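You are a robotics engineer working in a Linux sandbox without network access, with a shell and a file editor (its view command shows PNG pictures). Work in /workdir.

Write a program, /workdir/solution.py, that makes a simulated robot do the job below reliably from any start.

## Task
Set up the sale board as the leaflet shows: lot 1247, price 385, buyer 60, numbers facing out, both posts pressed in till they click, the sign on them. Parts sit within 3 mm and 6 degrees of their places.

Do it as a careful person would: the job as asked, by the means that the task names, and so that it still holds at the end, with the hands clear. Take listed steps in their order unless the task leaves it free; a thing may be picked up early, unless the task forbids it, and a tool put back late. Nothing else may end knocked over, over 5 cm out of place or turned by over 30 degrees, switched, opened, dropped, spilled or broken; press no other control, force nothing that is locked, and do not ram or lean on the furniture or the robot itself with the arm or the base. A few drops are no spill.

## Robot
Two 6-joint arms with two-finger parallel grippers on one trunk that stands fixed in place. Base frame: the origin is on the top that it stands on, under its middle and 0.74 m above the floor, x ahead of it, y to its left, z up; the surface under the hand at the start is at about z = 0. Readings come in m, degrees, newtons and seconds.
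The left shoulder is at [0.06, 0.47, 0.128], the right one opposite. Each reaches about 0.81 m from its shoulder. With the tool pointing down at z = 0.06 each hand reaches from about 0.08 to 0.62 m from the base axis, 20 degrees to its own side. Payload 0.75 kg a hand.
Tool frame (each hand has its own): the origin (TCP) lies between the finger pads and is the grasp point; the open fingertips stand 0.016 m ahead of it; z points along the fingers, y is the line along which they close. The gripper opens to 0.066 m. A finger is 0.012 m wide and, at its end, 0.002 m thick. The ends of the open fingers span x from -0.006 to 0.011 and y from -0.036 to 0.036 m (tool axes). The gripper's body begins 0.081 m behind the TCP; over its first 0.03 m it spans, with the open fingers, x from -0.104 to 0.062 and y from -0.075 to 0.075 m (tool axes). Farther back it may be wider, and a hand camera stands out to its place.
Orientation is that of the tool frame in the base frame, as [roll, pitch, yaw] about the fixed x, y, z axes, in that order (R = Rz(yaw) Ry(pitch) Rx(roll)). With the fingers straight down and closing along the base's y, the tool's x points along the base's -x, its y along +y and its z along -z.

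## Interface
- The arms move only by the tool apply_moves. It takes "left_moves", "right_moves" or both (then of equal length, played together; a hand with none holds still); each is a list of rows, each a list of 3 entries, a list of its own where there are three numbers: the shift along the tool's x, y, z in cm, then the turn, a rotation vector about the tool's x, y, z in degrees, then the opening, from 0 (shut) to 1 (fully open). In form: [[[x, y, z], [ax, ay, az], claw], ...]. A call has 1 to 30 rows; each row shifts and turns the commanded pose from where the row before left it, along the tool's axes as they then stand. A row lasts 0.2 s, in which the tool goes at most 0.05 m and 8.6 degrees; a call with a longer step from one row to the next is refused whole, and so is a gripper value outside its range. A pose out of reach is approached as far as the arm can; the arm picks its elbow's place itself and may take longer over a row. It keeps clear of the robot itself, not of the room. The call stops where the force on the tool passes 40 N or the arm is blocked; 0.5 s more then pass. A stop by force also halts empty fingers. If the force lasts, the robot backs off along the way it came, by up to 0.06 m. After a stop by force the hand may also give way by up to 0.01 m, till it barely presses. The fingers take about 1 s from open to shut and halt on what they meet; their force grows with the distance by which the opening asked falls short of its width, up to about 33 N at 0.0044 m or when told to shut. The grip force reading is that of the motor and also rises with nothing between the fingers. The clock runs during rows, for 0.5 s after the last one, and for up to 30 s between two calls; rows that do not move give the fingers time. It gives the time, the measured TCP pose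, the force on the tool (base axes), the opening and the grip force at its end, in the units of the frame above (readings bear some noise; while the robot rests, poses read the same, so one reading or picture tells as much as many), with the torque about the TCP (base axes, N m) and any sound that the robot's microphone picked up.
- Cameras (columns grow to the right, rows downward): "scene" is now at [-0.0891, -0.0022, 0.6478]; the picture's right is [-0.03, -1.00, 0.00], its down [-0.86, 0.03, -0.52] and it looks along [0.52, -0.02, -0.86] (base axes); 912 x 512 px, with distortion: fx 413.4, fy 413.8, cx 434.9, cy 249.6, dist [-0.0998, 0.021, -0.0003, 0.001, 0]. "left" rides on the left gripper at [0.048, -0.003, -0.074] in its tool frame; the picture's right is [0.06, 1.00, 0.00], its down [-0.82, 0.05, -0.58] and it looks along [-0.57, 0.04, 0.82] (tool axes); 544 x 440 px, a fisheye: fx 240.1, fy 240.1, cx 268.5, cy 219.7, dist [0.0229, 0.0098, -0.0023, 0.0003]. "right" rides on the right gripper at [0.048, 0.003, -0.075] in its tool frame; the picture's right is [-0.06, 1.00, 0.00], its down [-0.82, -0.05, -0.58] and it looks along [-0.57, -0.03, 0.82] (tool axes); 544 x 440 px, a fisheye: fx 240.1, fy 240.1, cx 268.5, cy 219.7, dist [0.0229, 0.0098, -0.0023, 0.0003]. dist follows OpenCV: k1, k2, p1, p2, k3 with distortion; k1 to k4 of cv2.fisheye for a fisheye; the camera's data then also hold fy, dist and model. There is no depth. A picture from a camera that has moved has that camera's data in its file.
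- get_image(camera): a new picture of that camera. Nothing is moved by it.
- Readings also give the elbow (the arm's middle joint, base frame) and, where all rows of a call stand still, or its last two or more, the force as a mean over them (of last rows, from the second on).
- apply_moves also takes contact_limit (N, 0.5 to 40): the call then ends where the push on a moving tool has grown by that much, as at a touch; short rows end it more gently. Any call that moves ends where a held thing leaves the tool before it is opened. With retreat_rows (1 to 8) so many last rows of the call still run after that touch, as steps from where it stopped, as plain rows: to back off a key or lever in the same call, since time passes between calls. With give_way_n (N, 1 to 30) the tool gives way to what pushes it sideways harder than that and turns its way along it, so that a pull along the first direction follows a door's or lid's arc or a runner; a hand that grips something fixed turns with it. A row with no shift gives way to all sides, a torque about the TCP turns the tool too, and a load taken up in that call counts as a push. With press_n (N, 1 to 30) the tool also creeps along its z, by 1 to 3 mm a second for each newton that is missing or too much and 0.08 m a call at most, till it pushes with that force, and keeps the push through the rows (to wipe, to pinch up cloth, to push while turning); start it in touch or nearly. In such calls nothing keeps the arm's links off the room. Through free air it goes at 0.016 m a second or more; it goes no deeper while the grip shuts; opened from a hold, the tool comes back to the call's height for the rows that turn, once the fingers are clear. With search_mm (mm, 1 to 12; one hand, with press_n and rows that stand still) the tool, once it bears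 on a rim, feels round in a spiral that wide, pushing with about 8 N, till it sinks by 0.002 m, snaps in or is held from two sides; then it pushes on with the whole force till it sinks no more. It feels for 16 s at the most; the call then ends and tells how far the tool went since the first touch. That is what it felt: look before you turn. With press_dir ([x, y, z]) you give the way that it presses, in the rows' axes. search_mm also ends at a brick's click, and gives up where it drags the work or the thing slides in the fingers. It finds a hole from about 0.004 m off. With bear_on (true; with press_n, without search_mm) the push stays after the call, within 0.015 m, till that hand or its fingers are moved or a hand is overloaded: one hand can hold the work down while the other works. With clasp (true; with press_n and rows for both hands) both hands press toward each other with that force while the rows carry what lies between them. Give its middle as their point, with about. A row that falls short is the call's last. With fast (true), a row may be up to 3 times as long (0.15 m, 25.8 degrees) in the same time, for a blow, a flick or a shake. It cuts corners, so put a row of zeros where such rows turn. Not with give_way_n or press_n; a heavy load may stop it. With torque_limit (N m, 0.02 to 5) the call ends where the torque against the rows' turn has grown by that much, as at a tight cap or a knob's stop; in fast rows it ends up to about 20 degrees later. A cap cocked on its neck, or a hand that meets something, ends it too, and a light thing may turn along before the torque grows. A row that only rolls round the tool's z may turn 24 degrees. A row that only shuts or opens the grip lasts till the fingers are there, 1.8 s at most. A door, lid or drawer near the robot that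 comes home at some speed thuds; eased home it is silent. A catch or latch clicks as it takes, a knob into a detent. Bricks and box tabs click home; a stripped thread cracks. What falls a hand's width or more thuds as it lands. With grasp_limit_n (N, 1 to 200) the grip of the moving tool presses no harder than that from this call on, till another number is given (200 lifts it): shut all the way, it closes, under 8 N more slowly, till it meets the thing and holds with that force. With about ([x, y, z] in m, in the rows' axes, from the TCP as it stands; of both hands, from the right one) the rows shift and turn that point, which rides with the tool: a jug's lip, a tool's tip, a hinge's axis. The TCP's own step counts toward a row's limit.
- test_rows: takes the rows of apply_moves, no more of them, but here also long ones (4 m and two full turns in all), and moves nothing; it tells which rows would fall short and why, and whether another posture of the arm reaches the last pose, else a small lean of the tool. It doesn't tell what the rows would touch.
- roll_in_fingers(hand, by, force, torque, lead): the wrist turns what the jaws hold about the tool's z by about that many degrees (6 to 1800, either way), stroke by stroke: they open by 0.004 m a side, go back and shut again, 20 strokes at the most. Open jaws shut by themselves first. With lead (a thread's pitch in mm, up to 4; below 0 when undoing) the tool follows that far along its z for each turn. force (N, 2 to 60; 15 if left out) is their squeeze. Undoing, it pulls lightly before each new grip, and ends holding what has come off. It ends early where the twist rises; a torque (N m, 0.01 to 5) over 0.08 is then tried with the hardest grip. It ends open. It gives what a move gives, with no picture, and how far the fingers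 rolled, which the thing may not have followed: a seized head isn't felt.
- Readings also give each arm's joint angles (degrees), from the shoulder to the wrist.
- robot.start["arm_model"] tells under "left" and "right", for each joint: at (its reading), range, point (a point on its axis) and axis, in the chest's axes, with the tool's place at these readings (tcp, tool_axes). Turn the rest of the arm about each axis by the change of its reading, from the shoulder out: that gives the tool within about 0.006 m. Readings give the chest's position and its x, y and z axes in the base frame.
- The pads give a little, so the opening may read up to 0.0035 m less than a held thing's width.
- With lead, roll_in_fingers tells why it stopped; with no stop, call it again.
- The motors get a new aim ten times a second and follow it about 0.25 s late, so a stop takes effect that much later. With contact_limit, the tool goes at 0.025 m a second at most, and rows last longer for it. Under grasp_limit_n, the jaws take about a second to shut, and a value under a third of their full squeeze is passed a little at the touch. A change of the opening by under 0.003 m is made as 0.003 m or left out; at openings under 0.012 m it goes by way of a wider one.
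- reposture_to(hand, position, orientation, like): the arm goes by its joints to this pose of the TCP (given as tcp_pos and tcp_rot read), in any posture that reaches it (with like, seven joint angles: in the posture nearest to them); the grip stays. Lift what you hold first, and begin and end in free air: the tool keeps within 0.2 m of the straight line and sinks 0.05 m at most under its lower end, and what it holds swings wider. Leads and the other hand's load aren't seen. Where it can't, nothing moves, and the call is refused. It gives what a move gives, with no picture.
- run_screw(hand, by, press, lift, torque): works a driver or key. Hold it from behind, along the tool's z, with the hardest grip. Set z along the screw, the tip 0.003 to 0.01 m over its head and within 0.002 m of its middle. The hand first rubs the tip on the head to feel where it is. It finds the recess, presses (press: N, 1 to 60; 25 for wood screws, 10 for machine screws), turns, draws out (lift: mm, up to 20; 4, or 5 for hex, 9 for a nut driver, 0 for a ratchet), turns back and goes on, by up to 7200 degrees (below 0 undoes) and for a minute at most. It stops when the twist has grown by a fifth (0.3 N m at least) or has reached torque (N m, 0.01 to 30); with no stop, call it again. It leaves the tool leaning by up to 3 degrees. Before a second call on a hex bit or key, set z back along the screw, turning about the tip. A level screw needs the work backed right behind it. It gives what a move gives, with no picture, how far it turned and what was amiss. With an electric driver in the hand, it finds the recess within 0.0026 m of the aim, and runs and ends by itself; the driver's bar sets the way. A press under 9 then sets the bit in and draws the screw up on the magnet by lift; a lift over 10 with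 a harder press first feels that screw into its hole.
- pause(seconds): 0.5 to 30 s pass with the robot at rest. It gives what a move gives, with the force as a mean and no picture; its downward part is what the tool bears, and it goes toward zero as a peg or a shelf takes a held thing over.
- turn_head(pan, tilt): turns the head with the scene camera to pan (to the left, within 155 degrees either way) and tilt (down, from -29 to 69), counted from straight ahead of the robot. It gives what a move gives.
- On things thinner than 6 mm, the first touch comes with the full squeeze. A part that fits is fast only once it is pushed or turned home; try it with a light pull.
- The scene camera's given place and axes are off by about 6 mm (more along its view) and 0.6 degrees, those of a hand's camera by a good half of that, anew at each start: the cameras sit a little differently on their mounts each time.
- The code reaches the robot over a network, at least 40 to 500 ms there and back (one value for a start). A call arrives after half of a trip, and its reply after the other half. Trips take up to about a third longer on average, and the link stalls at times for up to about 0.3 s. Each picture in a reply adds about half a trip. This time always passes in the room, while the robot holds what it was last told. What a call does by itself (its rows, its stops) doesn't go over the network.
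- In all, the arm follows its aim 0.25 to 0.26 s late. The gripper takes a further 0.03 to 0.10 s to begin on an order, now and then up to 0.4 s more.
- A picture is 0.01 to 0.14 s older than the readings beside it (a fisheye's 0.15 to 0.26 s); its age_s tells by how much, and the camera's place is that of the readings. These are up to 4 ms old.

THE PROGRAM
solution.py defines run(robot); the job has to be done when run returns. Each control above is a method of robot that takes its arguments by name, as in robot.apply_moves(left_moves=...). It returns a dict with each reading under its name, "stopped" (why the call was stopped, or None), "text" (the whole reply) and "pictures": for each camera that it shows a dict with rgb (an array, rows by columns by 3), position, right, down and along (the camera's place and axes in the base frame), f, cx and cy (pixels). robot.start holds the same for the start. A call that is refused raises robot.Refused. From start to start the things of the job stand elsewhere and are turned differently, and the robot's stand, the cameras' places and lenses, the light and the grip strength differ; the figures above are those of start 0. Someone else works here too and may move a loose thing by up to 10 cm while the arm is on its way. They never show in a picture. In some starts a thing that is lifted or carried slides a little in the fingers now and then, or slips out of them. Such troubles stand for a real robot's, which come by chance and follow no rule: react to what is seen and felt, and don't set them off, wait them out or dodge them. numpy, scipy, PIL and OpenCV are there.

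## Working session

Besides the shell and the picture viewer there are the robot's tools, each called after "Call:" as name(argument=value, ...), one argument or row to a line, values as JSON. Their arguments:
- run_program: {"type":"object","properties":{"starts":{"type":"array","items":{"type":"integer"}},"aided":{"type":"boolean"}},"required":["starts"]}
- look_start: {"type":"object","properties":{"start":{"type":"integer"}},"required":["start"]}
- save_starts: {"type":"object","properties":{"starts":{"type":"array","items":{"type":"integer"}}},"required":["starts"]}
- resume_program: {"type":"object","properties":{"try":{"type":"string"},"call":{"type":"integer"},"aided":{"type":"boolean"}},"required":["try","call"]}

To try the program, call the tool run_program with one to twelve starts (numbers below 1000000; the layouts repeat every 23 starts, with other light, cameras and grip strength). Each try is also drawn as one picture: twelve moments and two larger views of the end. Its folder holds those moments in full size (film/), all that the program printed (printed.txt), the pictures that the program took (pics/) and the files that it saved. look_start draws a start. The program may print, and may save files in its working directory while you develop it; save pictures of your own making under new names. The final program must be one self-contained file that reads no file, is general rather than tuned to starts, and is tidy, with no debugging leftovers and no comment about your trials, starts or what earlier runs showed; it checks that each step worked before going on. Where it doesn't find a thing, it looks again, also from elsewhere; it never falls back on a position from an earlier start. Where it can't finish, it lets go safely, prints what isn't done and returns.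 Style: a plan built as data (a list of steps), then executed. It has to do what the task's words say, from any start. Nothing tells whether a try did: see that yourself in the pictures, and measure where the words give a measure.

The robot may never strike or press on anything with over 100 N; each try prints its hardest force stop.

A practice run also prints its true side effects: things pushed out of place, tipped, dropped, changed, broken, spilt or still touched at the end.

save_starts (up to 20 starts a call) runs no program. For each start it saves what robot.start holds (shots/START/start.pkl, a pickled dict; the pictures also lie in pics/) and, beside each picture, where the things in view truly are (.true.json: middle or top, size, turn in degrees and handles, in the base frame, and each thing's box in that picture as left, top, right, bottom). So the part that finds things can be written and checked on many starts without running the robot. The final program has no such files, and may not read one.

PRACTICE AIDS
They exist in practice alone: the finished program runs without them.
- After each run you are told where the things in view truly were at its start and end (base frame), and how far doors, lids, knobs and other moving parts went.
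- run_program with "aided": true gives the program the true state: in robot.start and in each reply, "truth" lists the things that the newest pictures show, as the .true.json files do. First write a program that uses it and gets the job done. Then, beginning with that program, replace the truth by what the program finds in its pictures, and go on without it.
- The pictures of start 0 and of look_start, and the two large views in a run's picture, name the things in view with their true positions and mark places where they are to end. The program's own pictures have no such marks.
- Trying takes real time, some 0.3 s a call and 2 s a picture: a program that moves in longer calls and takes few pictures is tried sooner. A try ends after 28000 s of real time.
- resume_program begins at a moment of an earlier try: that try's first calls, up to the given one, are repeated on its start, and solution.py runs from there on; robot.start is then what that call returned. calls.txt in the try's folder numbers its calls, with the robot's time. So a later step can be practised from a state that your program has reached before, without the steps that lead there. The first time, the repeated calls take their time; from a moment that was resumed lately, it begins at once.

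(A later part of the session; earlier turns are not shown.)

```bash
cd /workdir; wc -l src/*; cat src/80_job.py
```

```text
   130 src/10_geometry.py
   169 src/20_shapes.py
   285 src/30_view.py
    74 src/35_digits.py
   358 src/40_belief.py
   106 src/60_paths.py
   264 src/65_planner.py
   167 src/70_arms.py
   504 src/80_job.py
  2057 total
# ---------------------------------------------------------------- the job

# A step: a thing of some kind goes by that depth into its seat on the board, turned any of those ways.
Step = namedtuple('Step', 'name kind digit seat turns depth')
ROWS = (('lot', 'white', '1247'), ('price', 'yellow', '385'), ('buyer', 'blue', '60'))
PLAN = ([Step(f'the {digit} of the {title}', paint, digit, seat, [0], POCKET_DEPTH * MM)
         for title, paint, number in ROWS for digit, seat in zip(number, SEATS['board'][paint])]
        + [Step(f'the {side} post', 'post', None, seat, range(0, 360, 15), POST_DEPTH * MM)
           for side, seat in zip(('left', 'right'), SEATS['board']['post'])]
        + [Step('the sign', 'sign', None, SEATS['board']['sign'][0], [0, 180], (POST_LENGTH - POST_SHOULDER) * MM)])
# The touches on a seat: how far the hand aims past the rim, the stride, and how far the thing must then have sunk.
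TOUCHES = (4 * MM, MM, MM), (7.5 * MM, SLOW, 2.3 * MM), (11 * MM, SLOW, np.inf)
ENTERED = 4.5 * MM
ENTRY_TRIES = 6
SURE = 6
MOST_MISHAPS = 2
MOST_EFFORT = 30


class Job:
    def __init__(self, robot):
        self.robot, self.belief = robot, Belief(robot.start)
        self.arms, self.placed = Arms(robot, self.belief), {}
        self.view, self.aim, self.surveyed, self.mishaps = None, None, False, 0
        self.setbacks = Trouble, ValueError, IndexError, robot.Refused

    # ---- looking

    def look(self, camera):
        belief = self.belief
        self.view = View(camera, self.robot.get_image(camera=camera)['pictures'][camera], belief.balances, belief.mat)
        if belief.mat is None:
            belief.learn_mat(self.view)
        before_look(self, camera)  #dev
        seen = belief.observe(self.view)
        audit(self, camera, seen)  #dev
        return seen

    def step_back(self):
        """Takes the hands out of the way and looks at the whole table."""
        for hand in HANDS:
            self.arms.park(hand)
        self.look('scene')

    def survey(self):
        """Looks at the table with every camera, which also shows the errors of both arms."""
        belief = self.belief
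        if belief.mat is None:
            for hand in HANDS:
                self.arms.draw_in(hand)
            self.look('scene')
        for hand in HANDS:
            spots = [belief.where(thing)[:3, 3] + thing.shape.high * UP for thing in belief.things]
            self.look_from_near(np.array(spots), UP, .25, .2, [hand])
        self.hunt(belief.stock)
        self.surveyed = True

    def look_from_near(self, spots, normals, close, lowest=.12, hands=HANDS):
        options = stations(self.belief, hands, spots, normals, close, lowest)
        if not options:
            raise Trouble('there is no place to look from')
        hand, q = options[0]
        self.arms.park(OTHER[hand])
        self.arms.travel(hand, q)
        return self.look(hand)

    def hunt(self, things):
        """Looks over the mat with the hands' cameras, first where the head can't see, till the things are found."""
        belief = self.belief
        spots = RANDOM.uniform(belief.mat.min(0) + .02 * UP, belief.mat.max(0) + .02 * UP, (400, 3))
        spots = spots[Solids(belief.bodies()).distance(spots) > .01]
        eye = belief.eye(self.view, belief.x)[:3, 3]
        hidden = Solids(belief.bodies()).cast(eye, unit(spots - eye))[0] < norm(spots - eye)
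        spots = np.vstack([spots[::3], spots[hidden]])
        for _ in range(10):
            if all(thing.known for thing in things) or len(spots) < 3:
                break
            self.look_from_near(spots, UP, .3, .22)
            toward = spots - self.view.eye[:3, 3]
            clear = Solids(belief.bodies()).cast(self.view.eye[:3, 3], unit(toward))[0] > norm(toward)
            spots = spots[~(clear & self.view.holds(self.view.project(spots), 40) & (norm(toward) < .45))]

    def inspect(self, blocks):
        """Looks closely at blocks, most of all at the faces that have been read least well."""
        keys = [(block, k, n) for block in blocks for k, n in np.ndindex(len(TURNOVERS), len(PRINTS))]
        faces = np.array([self.belief.where(block) @ TURNOVERS[k] @ PRINTS[n][0] for block, k, n in keys])
        needs = np.array([RANDOM.uniform(4, 8) / (8 + block.prints.get((k, n), (0, 0))[0]) for block, k, n in keys])
        self.look_from_near(faces[:, :3, 3], faces[:, :3, 2] * needs[:, None], .1)

    def expect(self, hand, places):
        """Looks with a hand's camera and makes sure that things show, each near the place it was planned for."""
        seen = self.look(hand)
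        seen += [thing.parent for thing in seen if thing.snug]
        self.check_place(self.belief.board, None)
        for thing, planned in places.items():
            if thing not in seen and not (thing.snug and thing.parent in seen):
                if thing.found and thing.parent not in HANDS:
                    self.belief.lose(thing)
                raise Trouble(f'the {thing.name} does not show where it should')
            self.check_place(thing, planned)

    def check_place(self, thing, planned):
        corners = np.vstack(thing.shape.corners)
        if not thing.known or planned is not None and norm(apply(self.belief.where(thing) - planned, corners)).max() > .018:
            raise Trouble(f'the {thing.name} has moved')

    # ---- choosing

    def reading(self, thing):
        """A block's likeliest digit and turnover."""
        for digit in DIGITS.get(thing.kind, ()):
            block, turnover, _, _ = self.belief.identify(thing.kind, digit)
            if block is thing:
                return digit, turnover
        return None, thing.odds().max(1).argmax() if thing.kind in DIGITS else 0

    def turnover(self, thing):
        """The pose, in a thing's frame, of the frame in which it stands upright and faces front."""
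        return TURNOVERS[self.reading(thing)[1]]

    def seats(self, step, thing):
        """The poses on the board that a step allows a thing."""
        return list(step.seat @ turn(2, np.array(step.turns) * DEG) @ inv(self.turnover(thing)))

    def sits(self, step, thing):
        """Whether a thing is down in the seat of a step; from then on it is known to be there."""
        belief, seats = self.belief, np.array(self.seats(step, thing))
        errors = apply(inv(belief.where(belief.board)) @ belief.where(thing) - seats, np.vstack(thing.shape.corners))
        errors = (abs(errors) / (5 * MM, 5 * MM, 3 * MM)).max((1, 2))
        if thing.parent in HANDS or errors.min() > 1:
            return False
        if not thing.snug:
            belief.hand_over(thing, belief.board)
            belief.insist(lambda x: inv(belief.where(belief.board, x) @ seats[errors.argmin()]) @ belief.where(thing, x),
                          seated(thing.shape))
            thing.snug = True
        return True

    def candidates(self, step):
        """The things that can serve for a step; it looks till it is sure of them."""
        belief = self.belief
        wanted = [belief.board] + [thing for thing in belief.stock if thing.kind == step.kind]
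        for attempt in range(7):
            if step.digit and belief.board.known and belief.all(step.kind):
                block, _, odds, rival = belief.identify(step.kind, step.digit)
                if block and odds > SURE:
                    return [block]
                if block and (rival or attempt % 2) or all(thing.known for thing in wanted):
                    self.inspect({block, rival} - {None})
                    continue
            elif all(thing.known for thing in wanted):
                return wanted[1:]
            self.hunt(wanted)
        raise Trouble(f'{step.name} was not found')

    def done(self, step):
        thing = self.placed.get(step.name)
        if not (thing and thing.known and thing.snug):
            thing = self.placed[step.name] = next((thing for thing in self.candidates(step) if self.sits(step, thing)), None)
        return thing is not None and (thing.kind != 'post' or thing.fast)

    def plan(self, thing, step, keep_clear=()):
        """The next leg for a thing: toward a step's seat or, with no step, aside."""
        upright = inv(self.turnover(thing))
        goals = [self.belief.where(self.belief.board) @ seat for seat in self.seats(step, thing)] if step else []
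        standing, _, *lying = resting_poses(thing.shape)
        leg = plan_leg(self.belief, thing, goals, np.array([standing]) @ upright, keep_clear)
        if not leg and (self.belief.where(thing) @ inv(upright))[2, 2] < .9:
            leg = plan_leg(self.belief, thing, goals, np.array([standing] * 3 + lying) @ upright, keep_clear)
        return leg

    def loose_parts(self):
        """The parts that have yet to go onto the board."""
        spare = self.belief.identify('yellow', '9')[0]
        return [thing for thing in self.belief.things
                if thing.kind in LIGHT and thing.parent is not self.belief.board and thing is not spare]

    def helpful_drag(self, step, things, cost):
        """A pull on the board that makes a step of that cost cheaper, pull included, or at least leads that way."""
        belief, board, parts = self.belief, self.belief.board, self.loose_parts()
        spots = np.array([later.seat[:3, 3] for later in PLAN[PLAN.index(step):]])
        palms = np.array([belief.where(thing)[:3, 3] + .1 * UP for thing in things[:1] + parts])
        if leg := plan_grip(belief, things[0], GRIPS[step.kind], [board]):
            palms[0] = apply(belief.where(things[0]) @ leg.grip.open, -.06 * UP)
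        drags = plan_drags(belief, spots, palms, [part for part in parts if not part.parent and self.plan(part, None)])
        start, totals = board.relative, []
        for drag in drags:
            board.relative = drag.path[-1]
            costs = [leg.cost for leg in (self.plan(thing, step) for thing in things) if leg]
            totals.append(4 + drag.cost + min(costs, default=99 if drag.gain > 2 else np.inf))
        board.relative = start
        note('drags', cost, [(len(d.path), len(d.blockers), round(t, 1)) for d, t in zip(drags, totals)])  #dev
        return drags[np.argmin(totals)] if min(totals, default=np.inf) < cost else None

    def make_room(self, step, things):
        """Takes away the nearest part that may be in the way of the things for a step, or tips out a wedged block."""
        belief = self.belief
        zone = [(SURROUNDINGS, pose(belief.where(thing)[:3, 3] * (1, 1, 0))) for thing in things]
        depths = {part: Solids(zone).distance(apply(belief.where(part), part.shape.outline)).min()
                  for part in self.loose_parts() if part not in things}
        for part in sorted(depths, key=depths.get):
            if depths[part] < 0 and (leg := self.plan(part, None, zone)):
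                return self.move(part, None, leg, zone)
        if step.digit and not plan_grip(belief, things[0], BLOCK_GRIPS):
            if leg := plan_grip(belief, things[0], TIPPING_GRIPS, most=30):
                return self.take(things[0], leg.hand, leg.grip)
        raise Trouble(f'{step.name} is out of reach')

    # ---- handling

    def home_in(self, hand, target, places, tolerance):
        """Goes to a pose that depends on what is seen, and looks, till the tool is there."""
        for tries in range(6):
            note('home', tries, (target() - self.belief.where(hand))[:3, 3] / MM, round(self.arms.miss(hand, target()) / MM, 2))  #dev
            if self.arms.miss(hand, target()) < tolerance + max(tries - 1, 0) ** 2 * .2 * MM:
                return
            self.arms.reach(hand, target(), .8 * tolerance)
            self.expect(hand, places)
        raise Trouble(f'the {hand} hand does not get to its place')

    def seize(self, thing, hand, grip):
        """Shuts a hand on a thing."""
        belief, arms = self.belief, self.arms
        places, reading = {thing: belief.where(thing)}, self.reading(thing)
        self.aim = hand, places[thing] @ grip.open
        arms.travel(hand, inverse(hand, places[thing] @ grip.open @ BACK), grip.span + TAKING_ROOM)
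        self.expect(hand, places)
        if self.reading(thing) != reading:
            raise Trouble(f'the {thing.name} reads otherwise from near')
        self.home_in(hand, lambda: belief.where(thing) @ grip.open @ BACK, places, 3 * MM)
        try:
            self.home_in(hand, lambda: belief.where(thing) @ grip.open, places, 2.2 * MM)
            arms.open_to(hand, 0)
            note('shut', thing.kind, round(belief.openings[hand] / MM, 1), 'for', grip.width / MM)  #dev
            if abs(belief.openings[hand] + MM - grip.width) > 3.5 * MM + .4 * abs(grip.span - grip.width):
                raise Trouble(f'the grip on the {thing.name} has the wrong width')
        except Trouble:
            self.let_go(hand, grip.span)
            raise

    def let_go(self, hand, width):
        self.arms.open_to(hand, width + LEAVING_ROOM)
        self.arms.line(hand, self.belief.where(hand) @ BACK, BRISK, free=False)

    def lift(self, hand):
        self.arms.line(hand, LIFT @ self.belief.where(hand), BRISK, free=False)

    def get_clear(self):
        """After a slip or a knock: opens a hand that should be empty, raises it and looks."""
        while self.arms.startled:
            hand, held = self.arms.startled.pop(), self.belief.held
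            if not held or held.parent != hand:
                self.arms.open_to(hand, max(self.belief.openings[hand], self.arms.grasp + TAKING_ROOM))
            if np.isfinite(awkwardness(hand, self.belief.where(hand)[None], 3 * DEG)):
                self.lift(hand)
            self.look(hand)

    def take(self, thing, hand, grip):
        """Grips a thing and lifts it clear. One that slides most of the way back is let go again."""
        belief, giver = self.belief, thing.parent
        self.seize(thing, hand, grip)
        self.mishaps = 0
        belief.hand_over(thing, hand)
        thing.relative, self.arms.grasp = thing.relative @ grip.open @ inv(grip.shut), grip.width
        belief.loosen(thing, spread(.7, 3, .7, 3, .4, 4) * (1 + grip.cost / 2), belief.where(hand) @ pose(PAD))
        belief.insist(lambda x: pose(-PAD) @ inv(belief.where(hand, x)) @ belief.where(thing, x) @ grip.shut @ pose(PAD),
                      spread(20, .3, 20, .4, 20, .6 * (1 + 3 * grip.cost)))
        if giver in HANDS:
            self.let_go(giver, belief.openings[giver])
        self.lift(hand)
        lifted = belief.where(thing)
        self.look(hand)
        slid = (lifted - belief.where(thing))[2, 3]
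        note('slid', round(slid / MM, 1)) if abs(slid) > 3 * MM else 0  #dev
        if slid > 24 * MM and giver not in HANDS:
            self.arms.line(hand, shift(z=min(slid - LIFT[2, 3], 0)) @ belief.where(hand), free=False)
            belief.hand_over(thing, giver)
            self.let_go(hand, grip.width)
            raise Trouble(f'the {thing.name} has stayed behind')
        if slid > 8 * MM:
            self.lift(hand)

    def enter(self, thing, tool, depth, places):
        """Starts a held thing into a seat; tool gives the hand's pose for a height over the seat's floor.
        It touches lightly first, or a miss would turn the thing in the fingers; the later tries cast about."""
        belief, arms, hand = self.belief, self.arms, thing.parent
        for misses in range(ENTRY_TRIES):
            aside = pose(RANDOM.normal(0, MM * (misses > 2), 3) * (1, 1, 0))
            if misses:
                arms.line(hand, aside @ tool(depth + 6 * MM), free=False)
                self.expect(hand, places)
            if thing.kind == 'sign':
                belief.loosen(thing, spread(3, 0, 0, 0, 0, 0), belief.where(thing))
                self.look('scene')
            self.home_in(hand, lambda: aside @ tool(depth + 6 * MM), places, 1.4 * MM)
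            for reach, stride, least in TOUCHES:
                arms.line(hand, aside @ tool(depth - reach), stride, free=False)
                sunk = (tool(depth) - belief.where(hand))[2, 3]
                note('entered' if sunk < least or sunk > ENTERED else 'touched', round(sunk / MM, 1), np.round((belief.where(hand) - tool(0))[:2, 3] / MM, 1))  #dev
                if sunk > ENTERED:
                    return
                if sunk < least:
                    break
        self.mishaps += 1
        raise Trouble(f'the {thing.name} does not find its seat')

    def put(self, thing, parent, seat, depth):
        """Sets a held thing into a seat of that depth, or onto the table (parent None), if need be unseen."""
        belief, arms, hand = self.belief, self.arms, thing.parent
        held = {thing: None} if parent or self.mishaps < MOST_MISHAPS else {}
        places = {**held, parent: belief.where(parent)} if parent else held

        def tool(height):
            return shift(z=height) @ belief.where(parent) @ seat @ inv(thing.relative)

        def lower(newtons):
            """Bears down on the seat's floor; gives the height that is left."""
            arms.line(hand, shift(z=(tool(0) - belief.where(hand))[2, 3]) @ belief.where(hand), free=False,
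                      push=-newtons * UP)
            note('lowered to', round((belief.where(hand) - tool(0))[2, 3] / MM, 1), newtons, np.round(arms.reply[hand + '_wrist_force']))  #dev
            return (belief.where(hand) - tool(0))[2, 3]

        self.aim = hand, tool(0)
        for short in (.12, 0)[parent is None:]:
            arms.travel(hand, inverse(hand, tool(LIFT[2, 3])), short=short)
            belief.loosen(thing, spread(.3, .3, 2.5, .2, .2, .2) + spread(0, 0, 0, 1, 1, 0) * (thing.kind == 'sign'))
            self.expect(hand, held if short else places)
            for what, planned in places.items():
                self.check_place(what, planned)
        if not np.isfinite(awkwardness(hand, tool(0)[None], 2 * DEG)):
            raise Trouble(f'the {thing.name} has turned in the fingers')
        self.home_in(hand, lambda: tool(LIFT[2, 3]), places, 5 * MM)
        arms.sounds = ''
        try:
            if depth:
                self.enter(thing, tool, depth, places)
                if lower(3) > 2 * MM and lower(9) > depth / 2:
                    belief.loosen(thing, spread(2, .3, 3, .3, 6, .3), belief.where(hand) @ pose(PAD))
                    raise Trouble(f'the {thing.name} does not go in')
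            else:
                self.home_in(hand, lambda: tool(5 * MM), places, 4 * MM)
                lower(1.5)
        except Trouble:
            self.lift(hand)
            raise
        if parent:
            belief.loosen(parent, on_table(.4, .15))
            belief.set(thing, parent, seat, seated(thing.shape))
            thing.snug = thing.kind == 'post'
        else:
            belief.hand_over(thing, None)
            belief.loosen(thing, spread(1.5, 1.5, 3, 1.5, 1.5, 1.5))
            belief.insist(lambda x: inv(seat) @ belief.where(thing, x), spread(50, 50, .2, .15, .15, 50))
        self.let_go(hand, belief.openings[hand])
        thing.fast = thing.snug and 'snap' in arms.sounds
        self.expect(hand, {thing: None})
        note('put', thing.kind, untwist(inv(seat) @ thing.relative) * np.repeat([1000, 1 / DEG], 3), thing.fit and (thing.fit.count, round(thing.fit.edges, 2)))  #dev

    def press(self, post, seat, hand, grip):
        """Takes a post by its pin and bears down on its shoulder, harder and harder till it clicks."""
        belief, arms = self.belief, self.arms
        post.snug, arms.sounds = self.mishaps < MOST_MISHAPS, ''
        self.seize(post, hand, grip)
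        over_shoulder = apply(inv(belief.where(post)) @ belief.where(hand), FINGER_PIECES[0])[:, 2].min() - POST_SHOULDER * MM
        on_shoulder = shift(z=-over_shoulder) @ belief.where(hand)
        for newtons in (12, 20, 26, 32, 38):
            reply = arms.line(hand, on_shoulder, free=False, push=-newtons * UP)
            note('pressed', newtons, (belief.where(hand) - on_shoulder)[:3, 3] / MM, np.round(reply[hand + '_wrist_force']))  #dev
            if 'snap' in arms.sounds or reply['stopped']:
                break
        arms.line(hand, shift(z=MM) @ belief.where(hand), free=False)
        self.let_go(hand, grip.width)
        belief.loosen(belief.board, on_table(.7, .3))
        if 'snap' not in arms.sounds:
            raise Trouble('the post has not clicked')
        belief.set(post, belief.board, seat, seated(POST))
        post.snug = post.fast = True

    def stand_up(self, sign):
        """Takes a sign that lies flat by its edges, and passes it to the other hand, which takes it by its faces."""
        leg = plan_grip(self.belief, sign, GRIPS['edge'])
        if not leg:
            raise Trouble('the fallen sign is out of reach')
        self.take(sign, leg.hand, leg.grip)
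        self.expect(leg.hand, {sign: None})
        if upside_down(self.view, self.belief.where(sign)):
            flipped = sign.relative @ shift(z=SIGN.high[2]) @ turn(1, np.pi)
            self.belief.set(sign, leg.hand, flipped, spread(1, 1, 1, .5, .5, .5))
        offer, grip = plan_pass(self.belief, sign)
        self.arms.travel(leg.hand, offer)
        self.expect(leg.hand, {sign: None})
        self.take(sign, OTHER[leg.hand], grip)

    def drag(self, hand, grip, path):
        belief, board = self.belief, self.belief.board
        self.seize(board, hand, grip)
        way = np.array(path[1:]) @ inv(path[0]) @ belief.where(hand)
        self.arms.follow(hand, inverse(hand, way), .01, free=False)
        self.arms.line(hand, belief.where(hand), free=False)
        reached = norm(way[:, :3, 3] - belief.where(hand)[:3, 3]).argmin()
        belief.set(board, None, path[1 + reached], on_table(8, 4))
        self.let_go(hand, grip.width + 8 * MM)
        self.look(hand)
        note('dragged', len(path) - 1, reached + 1, untwist(inv(path[1 + reached]) @ belief.where(board)) * np.repeat([1000, 1 / DEG], 3))  #dev

    def move(self, thing, step, leg, keep_clear=()):
        """Carries out one leg. Once the thing is in the hand, the leg is planned anew for the grip as it is."""
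        if leg and leg.stops is None:
            return self.press(thing, step.seat, leg.hand, leg.grip)
        if leg and thing.parent not in HANDS:
            thing.stops = leg.stops
            self.take(thing, leg.hand, leg.grip)
            leg = self.plan(thing, step, keep_clear)
        if not leg:
            raise Trouble(f'there is no way on for the {thing.name}')
        thing.stops = leg.stops[1:]
        if leg.stops:
            return self.put(thing, None, leg.stops[0], 0)
        self.put(thing, self.belief.board, self.seats(step, thing)[leg.goal], step.depth)
        if not self.sits(step, thing):
            raise Trouble(f'the {thing.name} is not down in its seat')

    # ---- the whole

    def advance(self, step):
        """Does one move toward a step: with its thing, or to bring the board within reach."""
        belief, held = self.belief, self.belief.held
        things = [thing for thing in self.candidates(step) if not thing.fast]
        for hand in HANDS:
            self.arms.park(hand)
        seat = Solids([(SHAPES[step.kind], belief.where(belief.board) @ step.seat)])
        for other in belief.things:
            if other.kind in LIGHT and not (held or other.snug and other not in things) and seat.distance(
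                    apply(belief.where(other), other.shape.outline)).min() < 2 * MM:
                if other not in things:
                    return self.move(other, None, self.plan(other, None))
                things = [other]
        if step.kind == 'sign' and not held and abs(belief.where(things[0])[2, 1]) > .9:
            return self.stand_up(things[0])
        legs = {thing: plan_grip(belief, thing, GRIPS['pin']) if self.sits(step, thing) else self.plan(thing, step)
                for thing in things if held in (None, thing)}
        thing = min(filter(legs.get, legs), key=lambda thing: legs[thing].cost, default=None)
        if held and (not thing or self.mishaps >= MOST_MISHAPS):
            if (aside := self.plan(held, None)) or not thing:
                return self.move(held, None, aside)
        if not held and (not thing or legs[thing].cost > 18):
            if drag := self.helpful_drag(step, things, legs[thing].cost if thing else np.inf):
                if not drag.blockers:
                    return self.drag(drag.hand, drag.grip, drag.path)
                lane = [(BOARD, T) for T in drag.path[::-2]]
                note('clearing', len(drag.blockers))  #dev
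                return self.move(drag.blockers[0], None, self.plan(drag.blockers[0], None, lane), lane)
        return self.move(thing, step, legs[thing]) if thing else self.make_room(step, things)

    def work(self):
        """Looks, and works at the first step that is not done, till none is left or one goes on failing.
        Gives the steps from that one on."""
        efforts, left = Counter(), PLAN
        while left and efforts[left[0].name] < MOST_EFFORT:
            self.aim = None
            try:
                self.get_clear()
                if not self.surveyed:
                    self.survey()
                self.step_back()
                left = PLAN
                while left and self.done(left[0]):
                    left = left[1:]
                if left:
                    note('=====', left[0].name)  #dev
                    efforts[left[0].name] += 1
                    self.advance(left[0])
            except self.setbacks as trouble:
                print(f'At {left[0].name}: {trouble}.')
                note('TROUBLE', trouble, _traceback.format_exc() if isinstance(trouble, (ValueError, IndexError)) else '')  #dev
                efforts[left[0].name] += 2
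                self.mishaps += 1
                if self.aim:
                    self.belief.snags.append(self.aim)
        return left

    def withdraw(self):
        """Sets down what is still held, and takes the hands away."""
        belief = self.belief
        for _ in range(3):
            with contextlib.suppress(*self.setbacks):
                if belief.held:
                    self.move(belief.held, None, self.plan(belief.held, None))
        with contextlib.suppress(*self.setbacks):
            if held := belief.held:
                hand, lowest = held.parent, apply(belief.where(held), held.shape.outline)[:, 2].min()
                self.arms.line(hand, shift(z=-lowest) @ belief.where(hand), free=False, contact_limit=15)
                belief.hand_over(held, None)
                self.let_go(hand, belief.openings[hand])
        for hand in HANDS:
            with contextlib.suppress(*self.setbacks):
                self.arms.park(hand)


def run(robot):
    job = Job(robot)
    left = job.work()
    job.withdraw()
    print('Not done: ' + ', '.join(step.name for step in left) + '.' if left else 'The sale board is set up.')
```

```bash
cd /workdir; cat src/10_geometry.py src/20_shapes.py
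```

```text
"""Sets up the sale board: number blocks into their pockets, two posts pressed home, the sign on top.

One Kalman filter holds the arms' and cameras' errors and the pose of every thing; it is fed by
fitting edge models of the things to the pictures. A planner picks hand, grip and path for each move.
Metres and radians throughout; a pose is a 4 x 4 matrix; a thing's frame has x to its right, y to
its back and z up, with the origin in the middle of its foot.
"""
import contextlib
import itertools
from collections import Counter, namedtuple

import cv2
import numpy as np
from scipy.spatial import ConvexHull
from scipy.spatial.transform import Rotation

MM, DEG = 1e-3, np.pi / 180
HANDS = ('left', 'right')
OTHER = dict(left='right', right='left')
UP = np.array([0., 0., 1.])


class Trouble(Exception):
    """A step went otherwise than planned."""


# ---------------------------------------------------------------- poses

def pose(position=(0, 0, 0), rotation=np.eye(3)):
    position, rotation = np.asarray(position, float), np.asarray(rotation, float)
    T = np.zeros(np.broadcast_shapes(position.shape[:-1], rotation.shape[:-2]) + (4, 4))
    T[..., :3, :3], T[..., :3, 3], T[..., 3, 3] = rotation, position, 1
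    return T


def turn(axis, angle):
    """The pose turned about axis 0, 1 or 2; angle may be an array."""
    i, j = (axis + 1) % 3, (axis + 2) % 3
    T = np.zeros(np.shape(angle) + (4, 4))
    T[..., axis, axis] = T[..., 3, 3] = 1
    T[..., i, i] = T[..., j, j] = np.cos(angle)
    T[..., j, i] = np.sin(angle)
    T[..., i, j] = -T[..., j, i]
    return T


def shift(x=0., y=0., z=0.):
    return pose((x, y, z))


def inv(T):
    R = np.swapaxes(T[..., :3, :3], -1, -2)
    return pose(-(R @ T[..., :3, 3:])[..., 0], R)


def apply(T, points):
    return np.atleast_2d(points) @ np.swapaxes(T[..., :3, :3], -1, -2) + T[..., None, :3, 3]


def twist(d):
    """The pose of a shift and a rotation vector."""
    return pose(d[..., :3], Rotation.from_rotvec(d[..., 3:]).as_matrix())


def untwist(T):
    return np.concatenate([T[..., :3, 3], Rotation.from_matrix(T[..., :3, :3]).as_rotvec()], -1)


def carry(T):
    """The matrix that takes a small twist in the frame T to the same motion in T's parent frame."""
    R = T[:3, :3]
    return np.block([[R, np.cross(T[:3, 3], R.T).T], [np.zeros((3, 3)), R]])


def norm(v):
    return np.linalg.norm(v, axis=-1)


def unit(v):
    return v / (norm(v)[..., None] + 1e-12)


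# ---------------------------------------------------------------- the arms' kinematics

SHOULDER = {'left': np.array([.06, .47, .128]), 'right': np.array([.06, -.47, .128])}
ELBOW, FOREARM, HAND_LENGTH = np.array([.0595, 0, .3]), .3, .2
JOINT_LOW = {hand: np.array([waist, -95, 34, -120, 14, -170]) * DEG for hand, waist in zip(HANDS, (-75, -60))}
JOINT_HIGH = {hand: np.array([waist, 66, 165, 120, 121, 170]) * DEG for hand, waist in zip(HANDS, (60, 75))}


def links(hand, q):
    """The frames of the six joints and of the tool at joint angles q."""
    waist = pose(SHOULDER[hand]) @ turn(2, q[..., 0])
    shoulder = waist @ turn(1, q[..., 1])
    elbow = shoulder @ pose(ELBOW) @ turn(1, q[..., 2])
    roll = elbow @ shift(z=FOREARM) @ turn(2, q[..., 3])
    pitch = roll @ turn(1, q[..., 4])
    wrist = pitch @ turn(2, q[..., 5])
    return waist, shoulder, elbow, roll, pitch, wrist, wrist @ shift(z=HAND_LENGTH)


def forward(hand, q):
    return links(hand, q)[-1]


def inverse(hand, T):
    """The joint angles, elbow up, of a tool pose; beyond reach they are those of the stretched arm."""
    w = T[..., :3, 3] - HAND_LENGTH * T[..., :3, 2] - SHOULDER[hand]
    upper, crook = norm(ELBOW), np.arctan2(ELBOW[0], ELBOW[2])
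    bend = np.arccos(np.clip((norm(w) ** 2 - upper ** 2 - FOREARM ** 2) / (2 * upper * FOREARM), -1, 1))
    waist = np.arctan2(w[..., 1], w[..., 0])
    shoulder = (np.arctan2(norm(w[..., :2]), w[..., 2]) - crook
                - np.arctan2(FOREARM * np.sin(bend), upper + FOREARM * np.cos(bend)))
    M = turn(1, -shoulder - bend - crook) @ turn(2, -waist) @ T
    return np.stack([waist, shoulder, bend + crook, np.arctan2(M[..., 1, 2], M[..., 0, 2]),
                     np.arccos(np.clip(M[..., 2, 2], -1, 1)), np.arctan2(M[..., 2, 1], -M[..., 2, 0])], -1)


def leeway(hand, q):
    """How far the joints are from the ends of their working ranges (below 0: outside)."""
    return np.minimum(q - JOINT_LOW[hand], JOINT_HIGH[hand] - q).min(-1)


def jacobian(hand, q):
    """The tool's speed and spin (base axes) for each joint's speed."""
    *frames, tool = links(hand, q)
    axes = np.array([F[:3, k] for F, k in zip(frames, (2, 1, 1, 2, 1, 2))])
    return np.hstack([np.cross(axes, [tool[:3, 3] - F[:3, 3] for F in frames]), axes]).T


# ---------------------------------------------------------------- shapes

# Each paint's colour on an upright face and on a level one.
PAINTS = dict(mat=((108, 140, 118), (108, 140, 118)), wood=((120, 88, 44), (175, 140, 91)),
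              white=((172, 180, 165), (223, 230, 218)), yellow=((156, 132, 25), (224, 204, 126)),
              blue=((35, 77, 104), (87, 134, 180)), red=((86, 40, 33), (141, 70, 68)),
              brass=((130, 98, 18), (140, 110, 40)), pine=((147, 131, 87), (200, 178, 135)),
              robot=((38, 42, 40), (48, 53, 50)))
PALETTE, ROOM_COLOUR = np.array(list(PAINTS.values()), float), np.array([185, 194, 185])
MAT, WOOD, WHITE = (list(PAINTS).index(paint) for paint in ('mat', 'wood', 'white'))
MOST_PLANES = 14


def box(x0, x1, y0, y1, z0, z1):
    return np.array(list(itertools.product((x0, x1), (y0, y1), (z0, z1)))) * MM


def ring(radius, z, x=0, y=0):
    a = np.arange(12) * 30 * DEG
    return np.c_[x + radius * np.cos(a), y + radius * np.sin(a), np.full(12, z)] * MM


def rod(radius, z0, z1, x=0, y=0):
    return np.vstack([ring(radius, z0, x, y), ring(radius, z1, x, y)])


class Shape:
    """Convex solids, each (corners, paint), with their edges eased, and the rims of holes in their tops.

    An edge is its two ends and the normals of its two faces; those of the rims come last.
    """

    def __init__(self, solids, rims=(), eased=MM):
        planes, edges, owners = [], [], []
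        for n, (corners, _) in enumerate(solids):
            hull = ConvexHull(corners)
            faces = np.round(hull.equations, 6) + 0.
            planes.append(np.resize(np.unique(faces, axis=0), (MOST_PLANES, 4)))
            for f, triangle in enumerate(hull.simplices):
                for k, g in enumerate(hull.neighbors[f]):
                    if g > f and faces[f, :3] @ faces[g, :3] < .9999:
                        edges.append([*corners[np.delete(triangle, k)], faces[f, :3], faces[g, :3]])
                        owners.append(n)
        for rim in rims:
            edges += [[a, b, UP, UP] for a, b in zip(rim, np.roll(rim, -1, 0))]
        self.edges, self.planes, self.eased = np.array(edges), np.array(planes), eased
        self.corners = [corners for corners, _ in solids]
        self.paints = np.array([list(PAINTS).index(paint) for _, paint in solids])
        self.edge_paints = self.paints[owners]
        self.centres = np.array([corners.mean(0) for corners in self.corners])
        self.radii = np.array([norm(corners - corners.mean(0)).max() for corners in self.corners])
        self.low, self.high = np.vstack(self.corners).min(0), np.vstack(self.corners).max(0)
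        self.middle = (self.low + self.high) / 2
        self.outline = np.vstack([np.linspace(a, b, 2 + int(norm(b - a) / .012)) for a, b, _, _ in self.edges])


def resting_poses(shape):
    """A shape on the table on each of its faces, the upright one first."""
    turns = [np.eye(4), turn(0, np.pi)] + [turn(axis, side * 90 * DEG) for axis in (0, 1) for side in (-1, 1)]
    return [shift(z=-apply(T, np.vstack(shape.corners))[:, 2].min()) @ T for T in turns]


def skin(corners, spacing):
    """Points all over a solid whose eight corners are ordered like those of a box."""
    c = corners.reshape(2, 2, 2, 3)
    steps = [np.linspace(0, 1, 1 + int(np.ceil(norm(np.diff(c, axis=k)).max() / spacing))) for k in range(3)]
    u = np.array(list(itertools.product(*steps)))
    u = u[((u == 0) | (u == 1)).any(1)]
    return np.einsum('ni,nj,nk,ijkd->nd', *[np.c_[1 - w, w] for w in u.T], c)


# The board's steps from the top down: paint of the row, front, back, height, line of the pockets, their count (mm).
STEPS = (('white', 12, 100, 98, 32, 4), ('yellow', -44, 12, 60, -24, 3), ('blue', -100, -44, 22, -80, 2))
POCKET_DEPTH, POST_DEPTH, POST_SHOULDER, POST_LENGTH = 14, 25, 75, 95
POCKETS = {paint: [(121 - 48 * k, y, height) for k in reversed(range(count))]
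           for paint, _, _, height, y, count in STEPS}
HOLES = [(-120, 84, 98), (120, 84, 98)]

BOARD = Shape([(box(-155, 155, front, back, 0, height), 'wood') for _, front, back, height, _, _ in STEPS]
              + [(box(-147, -57, y - 6, y + 6, height, height + 34), paint) for paint, _, _, height, y, _ in STEPS],
              [box(x - 20.7, x + 20.7, y - 9.75, y + 9.75, z, z)[[0, 4, 6, 2]]
               for row in POCKETS.values() for x, y, z in row] + [ring(7.4, z, x, y) for x, y, z in HOLES])
BLOCKS = {paint: Shape([(box(-20, 20, -9, 9, 0, 56), paint)]) for paint in POCKETS}
POST = Shape([(corners, 'brass') for corners in (
    np.vstack([ring(5.4, 0), ring(6.9, 1.5)]), rod(6.9, 1.5, POST_SHOULDER), rod(3.95, POST_SHOULDER, 93.7),
    np.vstack([ring(3.95, 93.7), ring(2.65, POST_LENGTH)]))], eased=0)
HOLDER = Shape([(box(-50, 50, -22, 22, 0, 24), 'pine')])
SIGN = Shape([(box(-140, 140, -9, 9, 0, 50), 'red')])
LEAFLET = Shape([(apply(shift(y=-96.5 * MM) @ turn(0, -26.9 * DEG), box(-210, 210, 0, 3, 0, 297)), 'white'),
                 (box(-210, 210, -94, 96.5, 0, 1), 'white')])
POLE_LEAN = turn(1, -12.2 * DEG)
BODY = Shape([(rod(52, 0, 40), 'robot'), (apply(POLE_LEAN, rod(36, 0, 620)), 'robot')]
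             + [(corners, 'robot') for y in (-470, 470)
                for corners in (rod(108, 0, 24, 60, y), rod(62, 0, 170, 60, y), box(-140, 0, y - 42, y + 42, 0, 50))])

# A finger's sections along the tool's z: z, then x and y (beyond the half opening) from and to (mm).
FINGER = ((16, -1.8, 8.1, 0, 2), (-20, -14.5, 15, 3.5, 18.3), (-40, -23, 23, 5.5, 27), (-68, -29, 29, 7, 29))
FINGER_PIECES = [np.array([[s[1 + i], s[3 + j], s[0]] for i in (0, 1) for j in (0, 1) for s in pair]) * MM
                 for pair in zip(FINGER, FINGER[1:])]
HAND_PIECES = [box(-36, 30, -75, 75, -100, -68), box(-104, -55, -26, 26, -130, -83), box(40, 62, -9, 9, -90, -68),
               box(-35, 35, -35, 35, -230, -100)]
FINGERS = {side: Shape([(corners * (1, side, 1), 'robot') for corners in FINGER_PIECES]) for side in (-1, 1)}
FINGERTIPS = {side: Shape([(FINGER_PIECES[0] * (1, side, 1), 'robot')]) for side in (-1, 1)}
PALM = Shape([(corners, 'robot') for corners in HAND_PIECES])
UPPER_ARM = Shape([(box(-35, 35, -48, 48, -30, 320), 'robot'), (box(0, 95, -48, 48, 265, 335), 'robot')])
LOWER_ARM = Shape([(rod(46, 0, 320), 'robot')])
FULL_OPENING = .066
PAD = np.array([3., 0, 12]) * MM
SURROUNDINGS = Shape([(rod(100, -100, 200), 'robot')])


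def gripper_points():
    """Points on the gripper, the side to which each opens, and the room that each needs."""
    parts = [(skin(corners * (1, side, 1), spacing * MM), side, room * MM) for side in (-1, 1)
             for corners, spacing, room in zip(FINGER_PIECES, (8, 14, 16), (0, 2, 3))]
    parts += [(skin(corners, spacing * MM), 0, room * MM)
              for corners, spacing, room in zip(HAND_PIECES, (17, 18, 12, 26), (4, 5, 3, 10))]
    return (np.vstack([p for p, _, _ in parts]),
            *(np.concatenate([np.full(len(part[0]), part[k]) for part in parts]) for k in (1, 2)))


GRIPPER, GRIPPER_SIDE, GRIPPER_ROOM = gripper_points()


def arm_bodies(hand, q, opening):
    _, shoulder, elbow, _, _, _, tool = links(hand, q)
    return ([(UPPER_ARM, shoulder), (LOWER_ARM, elbow), (PALM, tool)]
            + [(FINGERS[side], tool @ shift(y=side * opening / 2)) for side in FINGERS])


class Solids:
    """The solids of several bodies, each (shape, pose), in the base frame."""

    def __init__(self, bodies):
        self.planes = np.vstack([shape.planes @ inv(T) for shape, T in bodies])
        self.centres = np.vstack([apply(T, shape.centres) for shape, T in bodies])
        self.radii = np.concatenate([shape.radii for shape, _ in bodies])
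        self.paints = np.concatenate([shape.paints for shape, _ in bodies])
        self.owners = np.concatenate([[k] * len(shape.paints) for k, (shape, _) in enumerate(bodies)])

    def distance(self, points, within=.05):
        """Each point's distance to the nearest solid, up to `within` (below 0: inside it)."""
        flat = points.reshape(-1, 3)
        nearest = np.full(len(flat), within)
        gaps = norm(self.centres - np.clip(self.centres, flat.min(0), flat.max(0))) - self.radii
        for k in np.flatnonzero(gaps < within):
            close = np.flatnonzero(((flat - self.centres[k]) ** 2).sum(1) < (self.radii[k] + within) ** 2)
            heights = self.planes[k, :, :3] @ flat[close].T + self.planes[k, :, 3:]
            nearest[close] = np.minimum(nearest[close], heights.max(0))
        return nearest.reshape(points.shape[:-1])

    def cast(self, origin, rays):
        """For each ray: how far it goes, and the body (-1: none), the paint and the colour that it meets."""
        depth, solid, level = np.full(len(rays), np.inf), np.full(len(rays), -1), np.zeros((len(rays), 1))
        toward = self.centres - origin
        grazing = np.where(norm(toward) > self.radii, np.sqrt(abs(norm(toward) ** 2 - self.radii ** 2)), -np.inf)
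        passes = rays @ toward.T > grazing
        for k in np.flatnonzero(passes.any(0)):
            i, planes = np.flatnonzero(passes[:, k]), self.planes[k]
            slope = rays[i] @ planes[:, :3].T + 1e-12
            t = -(planes[:, :3] @ origin + planes[:, 3]) / slope
            entries = np.where(slope < 0, t, -np.inf)
            enter, leave = entries.max(1), np.where(slope < 0, np.inf, t).min(1)
            hit = (0 < enter) & (enter < leave) & (enter < depth[i])
            depth[i[hit]], solid[i[hit]] = enter[hit], k
            level[i[hit], 0] = np.maximum(planes[entries[hit].argmax(1), 2], 0)
        paint = np.append(self.paints, MAT)[solid]
        colour = PALETTE[paint, 0] * (1 - level) + PALETTE[paint, 1] * level
        return depth, np.append(self.owners, -1)[solid], paint, colour
```

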